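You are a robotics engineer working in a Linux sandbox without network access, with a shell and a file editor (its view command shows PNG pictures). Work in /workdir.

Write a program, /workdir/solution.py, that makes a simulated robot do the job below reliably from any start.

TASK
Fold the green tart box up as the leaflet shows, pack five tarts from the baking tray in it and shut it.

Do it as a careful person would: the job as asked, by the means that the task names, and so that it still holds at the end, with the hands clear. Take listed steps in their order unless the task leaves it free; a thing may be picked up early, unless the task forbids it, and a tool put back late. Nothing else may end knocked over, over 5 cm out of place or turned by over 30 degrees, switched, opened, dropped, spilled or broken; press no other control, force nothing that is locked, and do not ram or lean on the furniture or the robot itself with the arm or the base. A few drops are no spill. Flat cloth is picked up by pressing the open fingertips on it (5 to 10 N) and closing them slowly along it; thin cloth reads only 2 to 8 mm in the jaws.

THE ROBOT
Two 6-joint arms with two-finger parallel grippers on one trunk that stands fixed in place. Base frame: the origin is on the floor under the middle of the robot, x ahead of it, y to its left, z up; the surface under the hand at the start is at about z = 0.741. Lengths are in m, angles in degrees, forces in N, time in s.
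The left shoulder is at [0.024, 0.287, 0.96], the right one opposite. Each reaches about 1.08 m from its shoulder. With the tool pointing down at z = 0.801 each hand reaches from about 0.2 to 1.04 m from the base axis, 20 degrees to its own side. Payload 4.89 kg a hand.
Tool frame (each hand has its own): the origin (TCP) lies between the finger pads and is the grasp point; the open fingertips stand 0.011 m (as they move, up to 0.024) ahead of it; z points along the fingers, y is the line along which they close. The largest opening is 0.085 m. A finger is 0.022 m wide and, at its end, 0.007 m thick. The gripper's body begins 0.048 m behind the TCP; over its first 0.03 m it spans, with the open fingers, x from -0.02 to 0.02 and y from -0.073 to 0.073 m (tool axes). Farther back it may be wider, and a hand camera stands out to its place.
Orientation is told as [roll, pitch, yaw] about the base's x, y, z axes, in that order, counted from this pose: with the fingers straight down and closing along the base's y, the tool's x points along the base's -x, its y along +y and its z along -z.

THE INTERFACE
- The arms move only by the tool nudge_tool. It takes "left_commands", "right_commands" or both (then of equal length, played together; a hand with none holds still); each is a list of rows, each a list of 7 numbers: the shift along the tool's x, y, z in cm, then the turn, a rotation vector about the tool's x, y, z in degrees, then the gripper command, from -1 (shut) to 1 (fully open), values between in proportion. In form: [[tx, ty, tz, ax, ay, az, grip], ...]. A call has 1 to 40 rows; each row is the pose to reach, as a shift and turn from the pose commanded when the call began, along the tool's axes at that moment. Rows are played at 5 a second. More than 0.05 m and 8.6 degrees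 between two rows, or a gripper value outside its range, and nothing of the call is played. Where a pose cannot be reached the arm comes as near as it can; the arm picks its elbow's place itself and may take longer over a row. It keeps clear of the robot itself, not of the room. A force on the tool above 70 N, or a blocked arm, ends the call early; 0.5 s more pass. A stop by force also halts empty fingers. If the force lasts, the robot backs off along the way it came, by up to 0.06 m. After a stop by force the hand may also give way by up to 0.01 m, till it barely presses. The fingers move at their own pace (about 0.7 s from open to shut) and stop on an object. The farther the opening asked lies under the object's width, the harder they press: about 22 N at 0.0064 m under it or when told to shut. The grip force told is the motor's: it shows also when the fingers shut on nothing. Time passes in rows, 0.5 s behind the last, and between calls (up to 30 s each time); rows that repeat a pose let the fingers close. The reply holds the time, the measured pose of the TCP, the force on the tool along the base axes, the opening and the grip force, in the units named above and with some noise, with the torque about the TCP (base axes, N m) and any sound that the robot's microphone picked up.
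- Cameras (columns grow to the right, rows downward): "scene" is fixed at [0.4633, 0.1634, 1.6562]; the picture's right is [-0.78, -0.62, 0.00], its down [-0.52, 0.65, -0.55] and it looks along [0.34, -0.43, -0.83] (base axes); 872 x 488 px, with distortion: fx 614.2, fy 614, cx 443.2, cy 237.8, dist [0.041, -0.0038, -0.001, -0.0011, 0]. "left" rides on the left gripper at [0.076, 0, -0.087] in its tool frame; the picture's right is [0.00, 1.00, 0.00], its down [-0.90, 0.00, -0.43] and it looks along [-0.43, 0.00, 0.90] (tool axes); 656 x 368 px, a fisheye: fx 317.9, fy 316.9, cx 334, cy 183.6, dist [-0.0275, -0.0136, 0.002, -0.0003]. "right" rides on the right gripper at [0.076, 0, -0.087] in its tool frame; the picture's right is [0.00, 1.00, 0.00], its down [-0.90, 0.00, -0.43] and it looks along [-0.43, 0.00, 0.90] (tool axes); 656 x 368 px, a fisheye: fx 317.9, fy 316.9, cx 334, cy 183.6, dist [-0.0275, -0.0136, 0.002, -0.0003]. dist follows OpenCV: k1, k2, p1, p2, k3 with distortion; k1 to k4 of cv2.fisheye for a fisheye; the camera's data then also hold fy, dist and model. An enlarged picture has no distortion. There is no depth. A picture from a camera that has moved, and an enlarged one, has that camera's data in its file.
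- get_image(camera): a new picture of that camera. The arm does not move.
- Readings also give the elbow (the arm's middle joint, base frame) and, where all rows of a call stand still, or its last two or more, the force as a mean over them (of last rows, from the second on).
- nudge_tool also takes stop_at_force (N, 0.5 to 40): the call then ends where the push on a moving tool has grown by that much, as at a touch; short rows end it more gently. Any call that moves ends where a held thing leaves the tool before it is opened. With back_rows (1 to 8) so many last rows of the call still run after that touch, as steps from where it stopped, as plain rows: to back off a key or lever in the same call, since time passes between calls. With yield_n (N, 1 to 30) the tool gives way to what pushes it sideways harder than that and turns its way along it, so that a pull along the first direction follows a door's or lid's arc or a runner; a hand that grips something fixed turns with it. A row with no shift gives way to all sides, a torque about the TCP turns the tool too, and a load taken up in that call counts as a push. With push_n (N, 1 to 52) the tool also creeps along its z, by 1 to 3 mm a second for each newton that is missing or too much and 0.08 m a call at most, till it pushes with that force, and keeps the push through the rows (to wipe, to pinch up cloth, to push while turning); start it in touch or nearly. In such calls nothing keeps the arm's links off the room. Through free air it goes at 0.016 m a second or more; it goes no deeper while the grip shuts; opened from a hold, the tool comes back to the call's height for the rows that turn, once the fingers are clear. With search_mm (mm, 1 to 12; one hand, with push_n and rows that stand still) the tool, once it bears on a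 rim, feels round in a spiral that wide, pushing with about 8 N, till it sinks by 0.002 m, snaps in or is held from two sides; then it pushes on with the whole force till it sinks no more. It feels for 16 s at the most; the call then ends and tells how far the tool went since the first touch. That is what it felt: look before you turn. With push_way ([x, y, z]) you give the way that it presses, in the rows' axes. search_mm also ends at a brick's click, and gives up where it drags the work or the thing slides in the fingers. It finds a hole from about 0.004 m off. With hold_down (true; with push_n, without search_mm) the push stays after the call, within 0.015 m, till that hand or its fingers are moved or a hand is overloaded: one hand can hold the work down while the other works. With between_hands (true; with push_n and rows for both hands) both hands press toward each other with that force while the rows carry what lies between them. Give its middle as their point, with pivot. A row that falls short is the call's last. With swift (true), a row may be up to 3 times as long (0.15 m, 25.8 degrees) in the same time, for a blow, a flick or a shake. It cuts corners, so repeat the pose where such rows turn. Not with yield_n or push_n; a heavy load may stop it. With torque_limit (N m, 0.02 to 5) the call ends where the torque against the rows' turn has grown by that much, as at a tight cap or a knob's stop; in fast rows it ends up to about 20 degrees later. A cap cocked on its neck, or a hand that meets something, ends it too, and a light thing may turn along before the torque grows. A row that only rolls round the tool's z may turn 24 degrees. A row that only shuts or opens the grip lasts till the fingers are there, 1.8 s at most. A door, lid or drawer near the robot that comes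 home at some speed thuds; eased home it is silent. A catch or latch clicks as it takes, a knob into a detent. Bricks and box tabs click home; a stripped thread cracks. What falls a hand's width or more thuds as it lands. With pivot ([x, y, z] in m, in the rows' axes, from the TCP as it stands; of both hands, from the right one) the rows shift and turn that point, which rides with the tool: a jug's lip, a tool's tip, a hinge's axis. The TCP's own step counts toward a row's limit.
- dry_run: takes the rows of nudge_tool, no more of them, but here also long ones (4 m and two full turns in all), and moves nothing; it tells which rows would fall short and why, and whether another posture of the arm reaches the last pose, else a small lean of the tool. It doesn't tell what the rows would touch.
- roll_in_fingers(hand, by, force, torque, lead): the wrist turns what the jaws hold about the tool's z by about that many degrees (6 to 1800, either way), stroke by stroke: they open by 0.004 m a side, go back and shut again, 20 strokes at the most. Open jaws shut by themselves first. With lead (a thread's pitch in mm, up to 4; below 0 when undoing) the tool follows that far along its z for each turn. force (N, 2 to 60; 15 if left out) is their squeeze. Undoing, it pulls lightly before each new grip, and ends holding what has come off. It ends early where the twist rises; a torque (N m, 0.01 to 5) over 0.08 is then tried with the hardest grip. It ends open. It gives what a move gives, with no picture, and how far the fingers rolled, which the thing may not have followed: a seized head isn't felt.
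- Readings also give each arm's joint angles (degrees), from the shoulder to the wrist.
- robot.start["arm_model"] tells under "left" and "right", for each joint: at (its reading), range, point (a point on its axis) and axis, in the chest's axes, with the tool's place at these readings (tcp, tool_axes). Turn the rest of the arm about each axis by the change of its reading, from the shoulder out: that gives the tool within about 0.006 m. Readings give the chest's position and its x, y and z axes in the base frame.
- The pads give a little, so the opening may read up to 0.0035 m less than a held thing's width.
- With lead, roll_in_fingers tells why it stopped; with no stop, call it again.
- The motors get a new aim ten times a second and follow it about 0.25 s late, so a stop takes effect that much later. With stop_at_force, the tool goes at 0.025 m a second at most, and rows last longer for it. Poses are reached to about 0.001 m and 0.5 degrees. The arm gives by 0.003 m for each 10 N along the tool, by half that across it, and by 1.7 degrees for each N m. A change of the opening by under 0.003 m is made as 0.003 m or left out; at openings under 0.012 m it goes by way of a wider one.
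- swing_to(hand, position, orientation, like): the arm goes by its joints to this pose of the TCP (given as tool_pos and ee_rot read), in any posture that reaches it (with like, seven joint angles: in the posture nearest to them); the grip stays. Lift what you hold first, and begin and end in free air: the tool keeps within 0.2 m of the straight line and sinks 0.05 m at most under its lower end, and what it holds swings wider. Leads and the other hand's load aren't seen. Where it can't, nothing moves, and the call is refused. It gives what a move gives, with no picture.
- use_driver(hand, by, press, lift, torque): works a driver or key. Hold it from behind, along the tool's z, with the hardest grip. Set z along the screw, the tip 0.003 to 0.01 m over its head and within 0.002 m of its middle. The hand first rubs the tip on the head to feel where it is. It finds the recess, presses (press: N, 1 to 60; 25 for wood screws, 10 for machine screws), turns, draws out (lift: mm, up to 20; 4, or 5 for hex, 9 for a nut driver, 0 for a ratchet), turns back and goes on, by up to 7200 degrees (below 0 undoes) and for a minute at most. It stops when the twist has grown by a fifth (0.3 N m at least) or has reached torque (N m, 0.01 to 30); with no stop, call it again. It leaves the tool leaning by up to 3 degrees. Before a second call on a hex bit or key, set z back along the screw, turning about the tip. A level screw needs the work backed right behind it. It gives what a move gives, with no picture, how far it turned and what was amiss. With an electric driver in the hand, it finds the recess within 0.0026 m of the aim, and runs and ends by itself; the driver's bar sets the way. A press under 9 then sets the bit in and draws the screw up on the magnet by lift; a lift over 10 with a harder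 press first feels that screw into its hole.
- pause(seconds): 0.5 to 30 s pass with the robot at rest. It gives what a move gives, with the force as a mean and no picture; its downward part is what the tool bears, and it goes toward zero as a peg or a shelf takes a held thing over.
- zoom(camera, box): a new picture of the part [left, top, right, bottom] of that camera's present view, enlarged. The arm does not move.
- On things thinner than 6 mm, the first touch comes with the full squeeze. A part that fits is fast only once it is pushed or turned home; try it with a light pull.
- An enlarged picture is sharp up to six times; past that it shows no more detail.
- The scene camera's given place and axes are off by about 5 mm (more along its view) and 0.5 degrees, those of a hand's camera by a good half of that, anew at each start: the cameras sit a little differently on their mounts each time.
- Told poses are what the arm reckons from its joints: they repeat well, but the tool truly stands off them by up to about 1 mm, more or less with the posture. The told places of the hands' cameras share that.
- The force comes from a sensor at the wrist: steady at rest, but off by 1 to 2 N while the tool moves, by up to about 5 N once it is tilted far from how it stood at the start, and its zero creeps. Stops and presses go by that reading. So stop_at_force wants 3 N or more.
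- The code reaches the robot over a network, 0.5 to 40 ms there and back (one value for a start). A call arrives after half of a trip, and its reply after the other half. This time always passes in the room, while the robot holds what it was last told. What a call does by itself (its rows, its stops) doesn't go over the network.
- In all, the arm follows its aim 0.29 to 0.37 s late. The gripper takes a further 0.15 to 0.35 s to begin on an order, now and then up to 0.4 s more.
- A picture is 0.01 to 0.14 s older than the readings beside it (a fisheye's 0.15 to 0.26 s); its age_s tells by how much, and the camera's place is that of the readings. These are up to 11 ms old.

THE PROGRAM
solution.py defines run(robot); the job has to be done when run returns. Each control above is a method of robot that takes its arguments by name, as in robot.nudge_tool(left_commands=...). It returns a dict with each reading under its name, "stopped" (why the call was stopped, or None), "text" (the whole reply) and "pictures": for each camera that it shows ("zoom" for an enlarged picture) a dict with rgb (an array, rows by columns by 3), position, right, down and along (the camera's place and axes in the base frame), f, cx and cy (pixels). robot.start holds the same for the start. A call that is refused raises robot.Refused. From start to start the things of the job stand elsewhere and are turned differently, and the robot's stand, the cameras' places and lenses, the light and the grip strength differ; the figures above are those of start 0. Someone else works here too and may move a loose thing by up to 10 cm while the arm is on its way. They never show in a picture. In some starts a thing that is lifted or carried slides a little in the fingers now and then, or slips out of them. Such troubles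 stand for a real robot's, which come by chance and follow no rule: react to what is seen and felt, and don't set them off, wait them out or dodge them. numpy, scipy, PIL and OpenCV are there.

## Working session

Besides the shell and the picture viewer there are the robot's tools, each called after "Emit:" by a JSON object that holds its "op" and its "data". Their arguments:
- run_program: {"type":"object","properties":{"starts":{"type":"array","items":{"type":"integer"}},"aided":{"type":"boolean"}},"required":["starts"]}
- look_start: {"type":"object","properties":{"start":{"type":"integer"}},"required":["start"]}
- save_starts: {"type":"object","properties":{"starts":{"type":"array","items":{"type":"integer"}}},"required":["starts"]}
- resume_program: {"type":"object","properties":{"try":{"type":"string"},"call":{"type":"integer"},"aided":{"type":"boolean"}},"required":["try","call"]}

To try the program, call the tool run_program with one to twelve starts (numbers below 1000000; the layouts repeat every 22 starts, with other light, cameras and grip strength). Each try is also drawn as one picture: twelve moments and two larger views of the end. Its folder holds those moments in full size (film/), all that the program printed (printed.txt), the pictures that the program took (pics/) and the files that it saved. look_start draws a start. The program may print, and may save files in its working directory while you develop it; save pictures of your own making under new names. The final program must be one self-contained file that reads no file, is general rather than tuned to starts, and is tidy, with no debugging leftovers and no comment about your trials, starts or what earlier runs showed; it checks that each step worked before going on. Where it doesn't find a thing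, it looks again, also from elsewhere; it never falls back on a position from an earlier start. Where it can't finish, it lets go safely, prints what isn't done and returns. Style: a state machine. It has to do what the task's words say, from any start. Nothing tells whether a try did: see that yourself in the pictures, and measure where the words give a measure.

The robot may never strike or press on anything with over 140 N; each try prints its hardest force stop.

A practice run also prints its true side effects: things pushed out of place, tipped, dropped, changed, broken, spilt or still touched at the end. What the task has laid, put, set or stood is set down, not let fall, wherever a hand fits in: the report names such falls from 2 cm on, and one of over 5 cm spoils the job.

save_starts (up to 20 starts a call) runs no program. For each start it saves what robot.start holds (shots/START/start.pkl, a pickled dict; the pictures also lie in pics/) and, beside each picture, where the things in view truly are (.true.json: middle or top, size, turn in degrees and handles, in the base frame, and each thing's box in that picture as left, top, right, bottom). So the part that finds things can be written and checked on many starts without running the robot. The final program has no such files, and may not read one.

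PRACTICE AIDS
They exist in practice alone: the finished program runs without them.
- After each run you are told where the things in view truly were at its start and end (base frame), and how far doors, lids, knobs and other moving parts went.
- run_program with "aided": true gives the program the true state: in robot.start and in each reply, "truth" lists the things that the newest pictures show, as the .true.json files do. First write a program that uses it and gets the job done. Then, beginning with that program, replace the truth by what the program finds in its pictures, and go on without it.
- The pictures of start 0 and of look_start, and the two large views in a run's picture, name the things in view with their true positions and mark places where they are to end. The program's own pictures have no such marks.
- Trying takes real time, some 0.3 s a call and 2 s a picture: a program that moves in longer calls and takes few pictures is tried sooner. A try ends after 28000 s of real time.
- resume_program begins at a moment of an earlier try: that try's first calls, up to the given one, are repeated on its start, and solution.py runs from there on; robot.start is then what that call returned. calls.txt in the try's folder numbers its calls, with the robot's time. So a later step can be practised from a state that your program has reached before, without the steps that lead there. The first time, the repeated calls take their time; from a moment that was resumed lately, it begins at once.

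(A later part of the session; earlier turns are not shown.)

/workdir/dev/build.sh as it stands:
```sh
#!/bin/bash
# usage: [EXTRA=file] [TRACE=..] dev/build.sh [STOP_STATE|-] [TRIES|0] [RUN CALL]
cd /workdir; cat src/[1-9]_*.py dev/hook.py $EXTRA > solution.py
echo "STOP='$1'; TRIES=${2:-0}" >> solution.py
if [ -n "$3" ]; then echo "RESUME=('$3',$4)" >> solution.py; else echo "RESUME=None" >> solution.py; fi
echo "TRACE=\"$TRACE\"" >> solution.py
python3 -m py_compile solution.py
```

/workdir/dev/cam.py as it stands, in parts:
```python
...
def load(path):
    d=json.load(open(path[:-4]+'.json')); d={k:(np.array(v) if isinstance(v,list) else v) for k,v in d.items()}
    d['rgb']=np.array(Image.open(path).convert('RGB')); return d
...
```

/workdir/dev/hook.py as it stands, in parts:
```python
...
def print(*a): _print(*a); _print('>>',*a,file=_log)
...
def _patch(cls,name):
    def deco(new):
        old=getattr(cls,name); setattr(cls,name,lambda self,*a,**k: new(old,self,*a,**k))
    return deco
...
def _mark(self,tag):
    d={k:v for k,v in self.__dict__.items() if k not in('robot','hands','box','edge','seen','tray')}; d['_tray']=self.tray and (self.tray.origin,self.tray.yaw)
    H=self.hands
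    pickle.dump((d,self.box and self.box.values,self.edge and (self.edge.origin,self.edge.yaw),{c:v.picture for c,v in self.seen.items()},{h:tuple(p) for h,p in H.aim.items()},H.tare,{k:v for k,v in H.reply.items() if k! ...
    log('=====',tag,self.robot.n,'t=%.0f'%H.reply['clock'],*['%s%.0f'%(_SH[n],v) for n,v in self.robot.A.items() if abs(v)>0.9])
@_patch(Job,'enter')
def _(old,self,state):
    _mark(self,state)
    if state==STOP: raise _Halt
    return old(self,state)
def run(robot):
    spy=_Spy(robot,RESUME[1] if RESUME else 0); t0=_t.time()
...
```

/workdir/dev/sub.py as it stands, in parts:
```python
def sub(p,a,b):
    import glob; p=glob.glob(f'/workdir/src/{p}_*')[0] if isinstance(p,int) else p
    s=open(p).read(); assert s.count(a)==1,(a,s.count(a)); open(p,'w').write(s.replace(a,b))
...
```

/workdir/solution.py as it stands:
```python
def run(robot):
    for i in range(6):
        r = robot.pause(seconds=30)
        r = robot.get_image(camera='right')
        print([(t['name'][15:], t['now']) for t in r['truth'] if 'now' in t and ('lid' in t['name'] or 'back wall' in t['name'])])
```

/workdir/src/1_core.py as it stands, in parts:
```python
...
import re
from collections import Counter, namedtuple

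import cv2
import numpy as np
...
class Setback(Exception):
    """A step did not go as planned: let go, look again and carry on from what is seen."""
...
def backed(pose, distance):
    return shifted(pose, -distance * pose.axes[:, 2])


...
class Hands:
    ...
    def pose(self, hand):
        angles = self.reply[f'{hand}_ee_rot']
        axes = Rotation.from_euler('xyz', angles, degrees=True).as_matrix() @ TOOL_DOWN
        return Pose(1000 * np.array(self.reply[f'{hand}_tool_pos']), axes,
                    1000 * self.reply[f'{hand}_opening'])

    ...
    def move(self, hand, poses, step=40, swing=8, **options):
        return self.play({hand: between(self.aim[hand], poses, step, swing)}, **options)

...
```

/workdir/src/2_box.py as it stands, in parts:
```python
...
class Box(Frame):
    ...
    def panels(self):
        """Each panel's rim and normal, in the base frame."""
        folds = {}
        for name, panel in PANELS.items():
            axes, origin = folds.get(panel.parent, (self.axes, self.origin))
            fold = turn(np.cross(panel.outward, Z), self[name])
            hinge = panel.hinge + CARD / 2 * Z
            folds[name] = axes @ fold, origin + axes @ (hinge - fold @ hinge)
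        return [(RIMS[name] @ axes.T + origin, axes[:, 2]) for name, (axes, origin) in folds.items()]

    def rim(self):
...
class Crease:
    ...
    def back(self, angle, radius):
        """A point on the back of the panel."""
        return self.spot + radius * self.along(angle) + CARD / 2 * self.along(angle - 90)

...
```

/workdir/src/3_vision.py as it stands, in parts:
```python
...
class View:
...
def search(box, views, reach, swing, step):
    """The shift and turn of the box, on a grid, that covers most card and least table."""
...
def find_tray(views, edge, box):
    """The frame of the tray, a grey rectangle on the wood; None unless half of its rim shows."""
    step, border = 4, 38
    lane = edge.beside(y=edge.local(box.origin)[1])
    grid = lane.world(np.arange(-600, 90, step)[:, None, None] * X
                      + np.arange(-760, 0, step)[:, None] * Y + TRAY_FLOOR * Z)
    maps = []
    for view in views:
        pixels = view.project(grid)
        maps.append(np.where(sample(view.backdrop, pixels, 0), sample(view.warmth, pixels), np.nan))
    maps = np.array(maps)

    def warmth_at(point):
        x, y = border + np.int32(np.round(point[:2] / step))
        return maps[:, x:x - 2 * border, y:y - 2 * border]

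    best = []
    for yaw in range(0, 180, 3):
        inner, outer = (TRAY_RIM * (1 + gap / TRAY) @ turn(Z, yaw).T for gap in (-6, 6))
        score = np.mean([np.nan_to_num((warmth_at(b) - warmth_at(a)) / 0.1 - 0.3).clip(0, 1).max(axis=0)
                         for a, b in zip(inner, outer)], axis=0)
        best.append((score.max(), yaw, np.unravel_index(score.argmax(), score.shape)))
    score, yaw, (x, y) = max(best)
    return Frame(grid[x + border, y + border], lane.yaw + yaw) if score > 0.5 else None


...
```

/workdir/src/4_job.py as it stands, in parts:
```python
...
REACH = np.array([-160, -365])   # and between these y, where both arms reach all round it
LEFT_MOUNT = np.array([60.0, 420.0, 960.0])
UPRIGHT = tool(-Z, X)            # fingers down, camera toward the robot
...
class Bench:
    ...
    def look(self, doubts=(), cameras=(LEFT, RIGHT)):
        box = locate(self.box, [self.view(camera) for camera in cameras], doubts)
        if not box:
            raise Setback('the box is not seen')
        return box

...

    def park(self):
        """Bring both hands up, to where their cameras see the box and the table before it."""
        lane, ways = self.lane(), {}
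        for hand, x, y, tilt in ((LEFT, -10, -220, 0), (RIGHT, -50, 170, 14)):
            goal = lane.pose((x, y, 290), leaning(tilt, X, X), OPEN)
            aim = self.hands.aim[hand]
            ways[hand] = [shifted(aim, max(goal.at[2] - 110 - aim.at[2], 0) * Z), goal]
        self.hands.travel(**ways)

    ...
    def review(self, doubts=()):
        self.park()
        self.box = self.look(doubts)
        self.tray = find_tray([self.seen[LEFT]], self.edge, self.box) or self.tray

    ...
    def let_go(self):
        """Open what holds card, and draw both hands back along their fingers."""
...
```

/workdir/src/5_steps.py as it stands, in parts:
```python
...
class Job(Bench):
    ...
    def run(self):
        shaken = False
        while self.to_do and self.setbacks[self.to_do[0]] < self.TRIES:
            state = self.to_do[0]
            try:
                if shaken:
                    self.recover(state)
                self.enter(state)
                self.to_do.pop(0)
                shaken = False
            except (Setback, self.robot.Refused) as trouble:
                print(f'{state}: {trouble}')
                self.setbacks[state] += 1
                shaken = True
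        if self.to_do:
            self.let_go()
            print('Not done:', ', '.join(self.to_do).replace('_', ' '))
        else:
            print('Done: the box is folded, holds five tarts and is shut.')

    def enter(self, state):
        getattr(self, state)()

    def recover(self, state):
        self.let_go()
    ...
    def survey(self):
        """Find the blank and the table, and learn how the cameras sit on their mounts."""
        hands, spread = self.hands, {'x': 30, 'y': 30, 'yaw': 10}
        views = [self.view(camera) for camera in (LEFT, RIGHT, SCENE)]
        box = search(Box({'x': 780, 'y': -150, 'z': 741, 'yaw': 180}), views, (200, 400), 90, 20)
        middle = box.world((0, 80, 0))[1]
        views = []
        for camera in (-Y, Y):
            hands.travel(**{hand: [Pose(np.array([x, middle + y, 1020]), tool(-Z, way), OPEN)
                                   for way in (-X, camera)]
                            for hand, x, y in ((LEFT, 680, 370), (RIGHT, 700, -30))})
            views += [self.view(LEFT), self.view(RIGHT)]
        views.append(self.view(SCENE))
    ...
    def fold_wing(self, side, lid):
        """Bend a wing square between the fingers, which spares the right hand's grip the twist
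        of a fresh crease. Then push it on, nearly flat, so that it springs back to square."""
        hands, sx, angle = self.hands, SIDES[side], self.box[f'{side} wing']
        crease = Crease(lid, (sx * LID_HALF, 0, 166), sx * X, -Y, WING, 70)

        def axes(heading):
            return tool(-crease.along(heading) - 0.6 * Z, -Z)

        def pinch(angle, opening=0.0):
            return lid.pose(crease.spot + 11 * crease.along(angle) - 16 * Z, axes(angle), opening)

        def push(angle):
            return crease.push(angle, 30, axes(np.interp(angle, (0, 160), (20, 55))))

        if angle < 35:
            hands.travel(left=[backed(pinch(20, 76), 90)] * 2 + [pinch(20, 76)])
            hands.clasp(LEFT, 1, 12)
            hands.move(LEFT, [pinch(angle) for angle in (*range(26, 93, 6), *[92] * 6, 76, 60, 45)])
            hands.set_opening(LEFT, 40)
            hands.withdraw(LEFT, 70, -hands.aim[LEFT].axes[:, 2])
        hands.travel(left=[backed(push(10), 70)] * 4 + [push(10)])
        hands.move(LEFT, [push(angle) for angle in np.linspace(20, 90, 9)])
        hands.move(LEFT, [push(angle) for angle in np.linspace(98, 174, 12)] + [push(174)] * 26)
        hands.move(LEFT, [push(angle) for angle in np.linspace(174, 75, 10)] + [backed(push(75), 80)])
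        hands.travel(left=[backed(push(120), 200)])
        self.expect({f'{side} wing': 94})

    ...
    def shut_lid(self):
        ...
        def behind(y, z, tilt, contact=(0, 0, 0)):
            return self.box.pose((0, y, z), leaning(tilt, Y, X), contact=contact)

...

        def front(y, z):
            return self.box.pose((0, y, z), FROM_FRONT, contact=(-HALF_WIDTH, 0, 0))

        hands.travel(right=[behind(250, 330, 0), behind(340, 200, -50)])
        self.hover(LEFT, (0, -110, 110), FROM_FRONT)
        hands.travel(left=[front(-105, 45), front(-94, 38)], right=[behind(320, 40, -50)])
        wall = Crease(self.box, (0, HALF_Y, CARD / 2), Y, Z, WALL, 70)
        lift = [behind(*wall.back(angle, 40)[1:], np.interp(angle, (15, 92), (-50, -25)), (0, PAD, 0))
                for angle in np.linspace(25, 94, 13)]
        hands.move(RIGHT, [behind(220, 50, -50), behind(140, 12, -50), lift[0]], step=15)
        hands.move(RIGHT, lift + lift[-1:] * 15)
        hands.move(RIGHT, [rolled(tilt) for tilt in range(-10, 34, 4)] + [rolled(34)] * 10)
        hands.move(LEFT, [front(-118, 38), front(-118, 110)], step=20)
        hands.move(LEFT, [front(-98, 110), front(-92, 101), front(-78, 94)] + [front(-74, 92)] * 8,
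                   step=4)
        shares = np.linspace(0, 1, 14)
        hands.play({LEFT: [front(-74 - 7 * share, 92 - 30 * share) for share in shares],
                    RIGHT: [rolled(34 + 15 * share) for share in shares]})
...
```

```bash
cd /workdir && cat dev/sub.py; awk 'length>100 {print FILENAME": "FNR": "length}' src/*.py; python3 - <<'EOF'
import json,glob,collections
c=collections.Counter()
for d in sorted(glob.glob('shots/*'), key=lambda s:int(s.split('/')[-1])):
    pts=set(); names=set()
    for f in glob.glob(d+'/pics/*.true.json'):
        j=json.load(open(f))
        T=j if isinstance(j,list) else j.get('things',j)
        for t in T:
            if t['name']=='tart': pts.add(tuple(round(v,2) for v in t['centre'][:2]))
            elif not t['name'].startswith('green'): names.add(t['name'])
    print(d,len(pts),sorted(names))
EOF
```

```text
def sub(p,a,b):
    import glob; p=glob.glob(f'/workdir/src/{p}_*')[0] if isinstance(p,int) else p
    s=open(p).read(); assert s.count(a)==1,(a,s.count(a)); open(p,'w').write(s.replace(a,b))
def cut(p,a,b,new):
    import glob; p=glob.glob(f'/workdir/src/{p}_*')[0]
    s=open(p).read(); i=s.index(a); j=s.index(b,i) if b else len(s); open(p,'w').write(s[:i]+new+s[j:])
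src/2_box.py: 100: 101
src/3_vision.py: 231: 104
src/5_steps.py: 417: 102
src/5_steps.py: 602: 102
shots/0 5 []
shots/1 5 []
shots/2 5 []
shots/3 5 []
shots/4 5 ['baking tray']
shots/5 5 []
shots/6 5 ['baking tray']
shots/7 5 ['baking tray']
shots/8 5 ['baking tray']
shots/9 5 []
shots/10 5 ['baking tray']
shots/11 5 ['baking tray']
shots/12 5 []
shots/13 5 ['baking tray']
shots/14 5 []
shots/15 5 []
shots/16 5 []
shots/17 5 []
shots/18 5 ['baking tray']
shots/19 5 []
```

```bash
cd /workdir && python3 - <<'EOF'
exec(open('dev/sub.py').read())
sub(1,"from collections import Counter, namedtuple\n","from collections import Counter, namedtuple\nfrom contextlib import suppress\n")
sub(2,"        return [(RIMS[name] @ axes.T + origin, axes[:, 2]) for name, (axes, origin) in folds.items()]",
      "        return [(RIMS[name] @ axes.T + origin, axes[:, 2])\n                for name, (axes, origin) in folds.items()]")
sub(3,"""        score = np.mean([np.nan_to_num((warmth_at(b) - warmth_at(a)) / 0.1 - 0.3).clip(0, 1).max(axis=0)
                         for a, b in zip(inner, outer)], axis=0)
""","""        steps = (np.nan_to_num(warmth_at(b) - warmth_at(a)) for a, b in zip(inner, outer))
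        score = np.mean([np.clip(rise / 0.1 - 0.3, 0, 1).max(axis=0) for rise in steps], axis=0)
""".replace('steps','rises'))
sub(5,"""        hands.move(LEFT, [push(angle) for angle in np.linspace(174, 75, 10)] + [backed(push(75), 80)])
""","""        hands.move(LEFT, [*map(push, np.linspace(174, 75, 10)), backed(push(75), 80)])
""")
sub(5,"""        lift = [behind(*wall.back(angle, 40)[1:], np.interp(angle, (15, 92), (-50, -25)), (0, PAD, 0))
                for angle in np.linspace(25, 94, 13)]
""","""        lift = [behind(*wall.back(angle, 40)[1:], np.interp(angle, (15, 92), (-50, -25)), PAD * Y)
                for angle in np.linspace(25, 94, 13)]
""")
sub(4,'''    def park(self):
        """Bring both hands up, to where their cameras see the box and the table before it."""
''','''    def park(self, height=290):
        """Bring both hands up, to where their cameras see the box and the table before it."""
''')
sub(4,"lane.pose((x, y, 290), leaning","lane.pose((x, y, height), leaning")
sub(4,'''        self.park()
        self.box = self.look(doubts)
''','''        """Look at box and tray; if the box does not show, from higher up and with all cameras."""
        self.park()
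        try:
            self.box = self.look(doubts)
        except Setback:
            self.park(370)
            self.box = self.look(doubts, (LEFT, RIGHT, SCENE))
''')
sub(4,"LEFT_MOUNT = np","WORKSPACE = {'x': 780, 'y': -150, 'z': 741, 'yaw': 180}    # the middle of the search for the blank\nLEFT_MOUNT = np")
sub(5,"search(Box({'x': 780, 'y': -150, 'z': 741, 'yaw': 180}), views","search(Box(WORKSPACE), views")
sub(5,"""            self.let_go()
            print('Not done:'""","""            with suppress(Setback, self.robot.Refused):
                self.let_go()
            print('Not done:'""")
EOF
awk 'length>100 {print FILENAME": "FNR": "length}' src/*.py; grep -n "=====" runs/076_start27/log.txt | cut -c1-60
cat > dev/x3.py <<'EOF'
_fail=[1,1]
@_patch(Bench,'look')
def _(old,self,*a,**k):
    if sys._getframe(2).f_code.co_name=='review' and len(a)==1:
        raise Setback('forced')
    return old(self,*a,**k)
EOF
```

```text
1:===== survey 0 t=0
10:===== raise_sides 18 t=27
53:===== fold_back_ears 68 t=138 NF-28 NS86 NB-28 FF-14 FB-1
70:===== fold_front_ears 87 t=185 NF-28 NS81 NB80 FF-14 FB80
86:===== raise_front_wall 105 t=232 NF80 NS79 NB80 FF83 FB80
109:===== lock_front_wall 130 t=282 NF80 NS82 FW45 IW1 NB80 
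145:===== raise_back_wall 171 t=378 NF90 NS90 FW89 WT90 IW89
173:===== fold_wings 199 t=448 NF90 NS89 FW90 WT85 IW94 NB84
211:===== fold_flap 238 t=556 NF90 NS89 FW90 WT85 IW94 NB84 
222:===== pack_tarts 250 t=580 NF90 NS89 FW89 WT85 IW94 NB84
298:===== shut_lid 340 t=790 NF90 NS89 FW89 WT85 IW94 NB84 B
317:===== end 359 t=846 NF90 NS89 FW90 WT85 IW94 NB90 BW88 F
```

```bash
cd /workdir && EXTRA=dev/x3.py dev/build.sh - 0 && echo ok
```

```text
ok
```

Emit:
{"op": "run_program", "data": {"starts": [17], "aided": true}}

```text
start 17: the program ran to its end; ended at 48 s after 31 calls; force stops 0; side effects: none; picture: runs/078_start17/film.png
truly, at the start (base frame, m): green tart box middle [0.712, -0.378, 0.734], turned -155.0 degrees; tart middle [0.764, -0.002, 0.748], turned -50.0 degrees; green tart box inside top [0.713, -0.38, 0.736], turned -155.0 degrees; tart middle [0.806, -0.097, 0.748], turned 0.0 degrees; tart middle [0.857, 0.044, 0.748], turned 160.0 degrees; tart middle [0.832, -0.027, 0.748], turned -100.0 degrees; tart middle [0.79, 0.068, 0.748], turned -150.0 degrees; green tart box right side middle [0.61, -0.425, 0.734], turned to 0.0 degrees (shut 90.0, open 0.0); green tart box right front ear middle [0.561, -0.318, 0.734], turned to -0.0 degrees (shut 90.0, open 0.0); green tart box front wall middle [0.663, -0.271, 0.734], turned to -0.0 degrees (shut 90.0, open 0.0); green tart box wall top middle [0.651, -0.245, 0.734], turned to -0.0 degrees (shut 90.0, open 0.0); green tart box inner wall middle [0.64, -0.219, 0.734], turned to 0.0 degrees (shut 90.0, open 0.0); green tart box right back ear middle [0.659, -0.531, 0.734], turned to 0.0 degrees (shut 90.0, open 0.0); green tart box back wall middle [0.761, -0.485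, 0.734], turned to -0.0 degrees (shut 90.0, open 0.0); green tart box left side middle [0.814, -0.331, 0.734], turned to 0.0 degrees (shut 90.0, open 0.0); green tart box left front ear middle [0.765, -0.225, 0.734], turned to -0.0 degrees (shut 90.0, open 0.0)
truly, at the end (base frame, m): green tart box middle [0.712, -0.378, 0.734], turned -155.0 degrees; tart middle [0.764, -0.002, 0.748], turned -50.0 degrees; green tart box inside top [0.713, -0.38, 0.736], turned -155.0 degrees; tart middle [0.806, -0.097, 0.748], turned 0.0 degrees; tart middle [0.857, 0.044, 0.748], turned 160.0 degrees; tart middle [0.832, -0.027, 0.748], turned -100.0 degrees; tart middle [0.79, 0.068, 0.748], turned -150.0 degrees; green tart box inner wall middle [0.64, -0.219, 0.734], turned to 0.0 degrees (shut 90.0, open 0.0); green tart box wall top middle [0.651, -0.245, 0.734], turned to 0.0 degrees (shut 90.0, open 0.0); green tart box left front ear middle [0.765, -0.225, 0.734], turned to -0.0 degrees (shut 90.0, open 0.0); green tart box front wall middle [0.663, -0.271, 0.734], turned to -0.0 degrees (shut 90.0, open 0.0); baking tray middle [0.798, -0.014, 0.738], turned 160.0 degrees; green tart box right front ear middle [0.561, -0.318, 0.734], turned to -0.0 degrees (shut 90.0, open 0.0); green tart box left side middle [0.814, -0.331, 0.734], turned to 0.0 degrees (shut 90.0, open 0.0); green tart box back wall middle [0.761, -0.485, 0.734], turned to 0.0 degrees (shut 90.0, open 0.0); green tart box lid middle [0.807, -0.587, 0.734], turned to -0.0 degrees (shut 90.0, open 0.0)
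truly, parts that move: green tart box right side turns from 90 (shut) to 0 (open) degrees: 0 at the start, 0 to 0 on the way, 0 at the end; green tart box right front ear turns from 90 (shut) to 0 (open) degrees: -0 at the start, -0 to -0 on the way, -0 at the end; green tart box front wall turns from 90 (shut) to 0 (open) degrees: -0 at the start, -0 to -0 on the way, -0 at the end; green tart box wall top turns from 90 (shut) to 0 (open) degrees: -0 at the start, -0 to -0 on the way, 0 at the end; green tart box inner wall turns from 90 (shut) to 0 (open) degrees: 0 at the start, 0 to 0 on the way, 0 at the end; green tart box right back ear turns from 90 (shut) to 0 (open) degrees: 0 at the start, 0 to 0 on the way, 0 at the end; green tart box back wall turns from 90 (shut) to 0 (open) degrees: -0 at the start, -0 to -0 on the way, 0 at the end; green tart box left side turns from 90 (shut) to 0 (open) degrees: 0 at the start, 0 to 0 on the way, 0 at the end
SHORT 17 left 46
survey: the left hand fell 46 mm short of its aim
SHORT 21 left 46
survey: the left hand fell 46 mm short of its aim
SHORT 25 left 48
survey: the left hand fell 48 mm short of its aim
SHORT 29 left 47
survey: the left hand fell 47 mm short of its aim
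Not done: survey, raise sides, fold back ears, fold front ears, raise front wall, lock front wall, raise back wall, fold wings, fold flap, pack tarts, shut lid
calls 31 real 35
```

```bash
cd /workdir && python3 - <<'EOF'
exec(open('dev/sub.py').read())
sub(4,"def park(self, height=290):","def park(self, shift=(0, 0, 0)):")
sub(4,"lane.pose((x, y, height), leaning","lane.pose(np.add((x, y, 290), shift), leaning")
sub(4,"self.park(370)","self.park((50, -70, 30))")
sub(4,"from higher up and with all cameras","from elsewhere and with all cameras")
EOF
grep -h "SHORT" runs/07[36]_*/log.txt | cut -c1-80 | head; EXTRA=dev/x3.py dev/build.sh - 0 && echo ok
```

```text
SHORT right [ 0.1 -3.7  3.4] [-26.3, 31.2, 0.0, 91.6, 98.5, 52.7, -35.9] []
SHORT right [-0.9 -3.2  5.6] [-29.0, 23.3, 0.0, 102.7, 105.7, 50.8, -29.2] []
SHORT right [ 0.1 -3.4  3.9] [-29.5, 23.1, 0.0, 102.6, 103.6, 51.4, -33.1] []
SHORT right [-0.3 -1.5  4. ] [-35.7, 23.3, 0.0, 100.7, 99.0, 53.2, -37.8] []
SHORT right [ 0.4 -1.7  4.8] [-26.1, 31.6, 0.0, 90.1, 98.4, 52.0, -34.6] []
SHORT right [-0.8 -3.4  3.9] [-25.8, 32.5, 0.0, 88.5, 95.4, 53.3, -38.5] []
SHORT right [ 0.2 -3.1  3.4] [-35.1, 32.6, 0.0, 87.5, 91.6, 55.7, -43.8] []
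ok
```

Emit:
{"op": "run_program", "data": {"starts": [17], "aided": true}}

```text
start 17: the program ran to its end; ended at 903 s after 425 calls; force stops 0; side effects: none; picture: runs/079_start17/film.png
truly, at the start (base frame, m): green tart box middle [0.712, -0.378, 0.734], turned -155.0 degrees; tart middle [0.764, -0.002, 0.748], turned -50.0 degrees; green tart box inside top [0.713, -0.38, 0.736], turned -155.0 degrees; tart middle [0.806, -0.097, 0.748], turned 0.0 degrees; tart middle [0.857, 0.044, 0.748], turned 160.0 degrees; tart middle [0.832, -0.027, 0.748], turned -100.0 degrees; tart middle [0.79, 0.068, 0.748], turned -150.0 degrees; green tart box right side middle [0.61, -0.425, 0.734], turned to 0.0 degrees (shut 90.0, open 0.0); green tart box right front ear middle [0.561, -0.318, 0.734], turned to -0.0 degrees (shut 90.0, open 0.0); green tart box front wall middle [0.663, -0.271, 0.734], turned to -0.0 degrees (shut 90.0, open 0.0); green tart box wall top middle [0.651, -0.245, 0.734], turned to -0.0 degrees (shut 90.0, open 0.0); green tart box inner wall middle [0.64, -0.219, 0.734], turned to 0.0 degrees (shut 90.0, open 0.0); green tart box right back ear middle [0.659, -0.531, 0.734], turned to 0.0 degrees (shut 90.0, open 0.0); green tart box back wall middle [0.761, -0.485, 0.734], turned to -0.0 degrees (shut 90.0, open 0.0); green tart box left side middle [0.814, -0.331, 0.734], turned to 0.0 degrees (shut 90.0, open 0.0); green tart box left front ear middle [0.765, -0.225, 0.734], turned to -0.0 degrees (shut 90.0, open 0.0)
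truly, at the end (base frame, m): green tart box middle [0.677, -0.263, 0.734], turned 178.0 degrees; green tart box lid middle [0.677, -0.269, 0.784], turned to 92.0 degrees (shut 90.0, open 0.0); green tart box back wall middle [0.674, -0.355, 0.76], turned to 88.7 degrees (shut 90.0, open 0.0); green tart box right back ear middle [0.616, -0.349, 0.76], turned to 89.5 degrees (shut 90.0, open 0.0); green tart box left lid wing middle [0.756, -0.268, 0.765], turned to 98.8 degrees (shut 90.0, open 0.0); green tart box right lid wing middle [0.597, -0.263, 0.764], turned to 97.5 degrees (shut 90.0, open 0.0); green tart box left side middle [0.764, -0.265, 0.76], turned to 89.3 degrees (shut 90.0, open 0.0); green tart box right side middle [0.59, -0.26, 0.76], turned to 89.3 degrees (shut 90.0, open 0.0); green tart box wall top middle [0.679, -0.174, 0.786], turned to 83.8 degrees (shut 90.0, open 0.0); green tart box lid flap middle [0.679, -0.182, 0.762], turned to 88.0 degrees (shut 90.0, open 0.0); green tart box inner wall middle [0.679, -0.178, 0.761], turned to 95.3 degrees (shut 90.0, open 0.0); green tart box front wall middle [0.679, -0.171, 0.76], turned to 89.5 degrees (shut 90.0, open 0.0); baking tray middle [0.798, -0.014, 0.738], turned 160.0 degrees
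truly, parts that move: green tart box right side turns from 90 (shut) to 0 (open) degrees: 0 at the start, 0 to 155.7 on the way, 89.3 at the end; green tart box right front ear turns from 90 (shut) to 0 (open) degrees: -0 at the start, -61.7 to 149.2 on the way, 89.6 at the end; green tart box front wall turns from 90 (shut) to 0 (open) degrees: -0 at the start, -0 to 90.5 on the way, 89.5 at the end; green tart box wall top turns from 90 (shut) to 0 (open) degrees: -0 at the start, -0.4 to 98 on the way, 83.8 at the end; green tart box inner wall turns from 90 (shut) to 0 (open) degrees: 0 at the start, 0 to 108.5 on the way, 95.3 at the end; green tart box right back ear turns from 90 (shut) to 0 (open) degrees: 0 at the start, -61.7 to 152.5 on the way, 89.5 at the end; green tart box back wall turns from 90 (shut) to 0 (open) degrees: -0 at the start, -0.1 to 90.5 on the way, 88.7 at the end; green tart box left side turns from 90 (shut) to 0 (open) degrees: 0 at the start, 0 to 152.3 on the way, 89.3 at the end
Done: the box is folded, holds five tarts and is shut.
calls 425 real 958 NS89 NF90 FW90 WT84 IW95 NB90 BW89 FS89 FF90 LID92 NW98 FB90 FWG99 FL88
```

```bash
cd /workdir && python3 - <<'EOF'
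exec(open('dev/sub.py').read())
sub(5,"                self.enter(state)\n","                getattr(self, state)()\n")
sub(5,"""    def enter(self, state):
        getattr(self, state)()

""","")
sub('/workdir/dev/hook.py',"""@_patch(Job,'enter')
def _(old,self,state):
    _mark(self,state)
    if state==STOP: raise _Halt
    return old(self,state)
""","""for _state in Job.STATES:
    @_patch(Job,_state)
    def _(old,self,state=_state):
        _mark(self,state)
        if state==STOP: raise _Halt
        return old(self)
""")
EOF
cat src/[1-9]_*.py > solution.py && python3 -m py_compile solution.py && cp solution.py backup/v4.py && (python3 -m pyflakes solution.py 2>/dev/null; grep -n "truth\|open(\|pickle" solution.py); wc -l solution.py
```

```text
1425 solution.py
```

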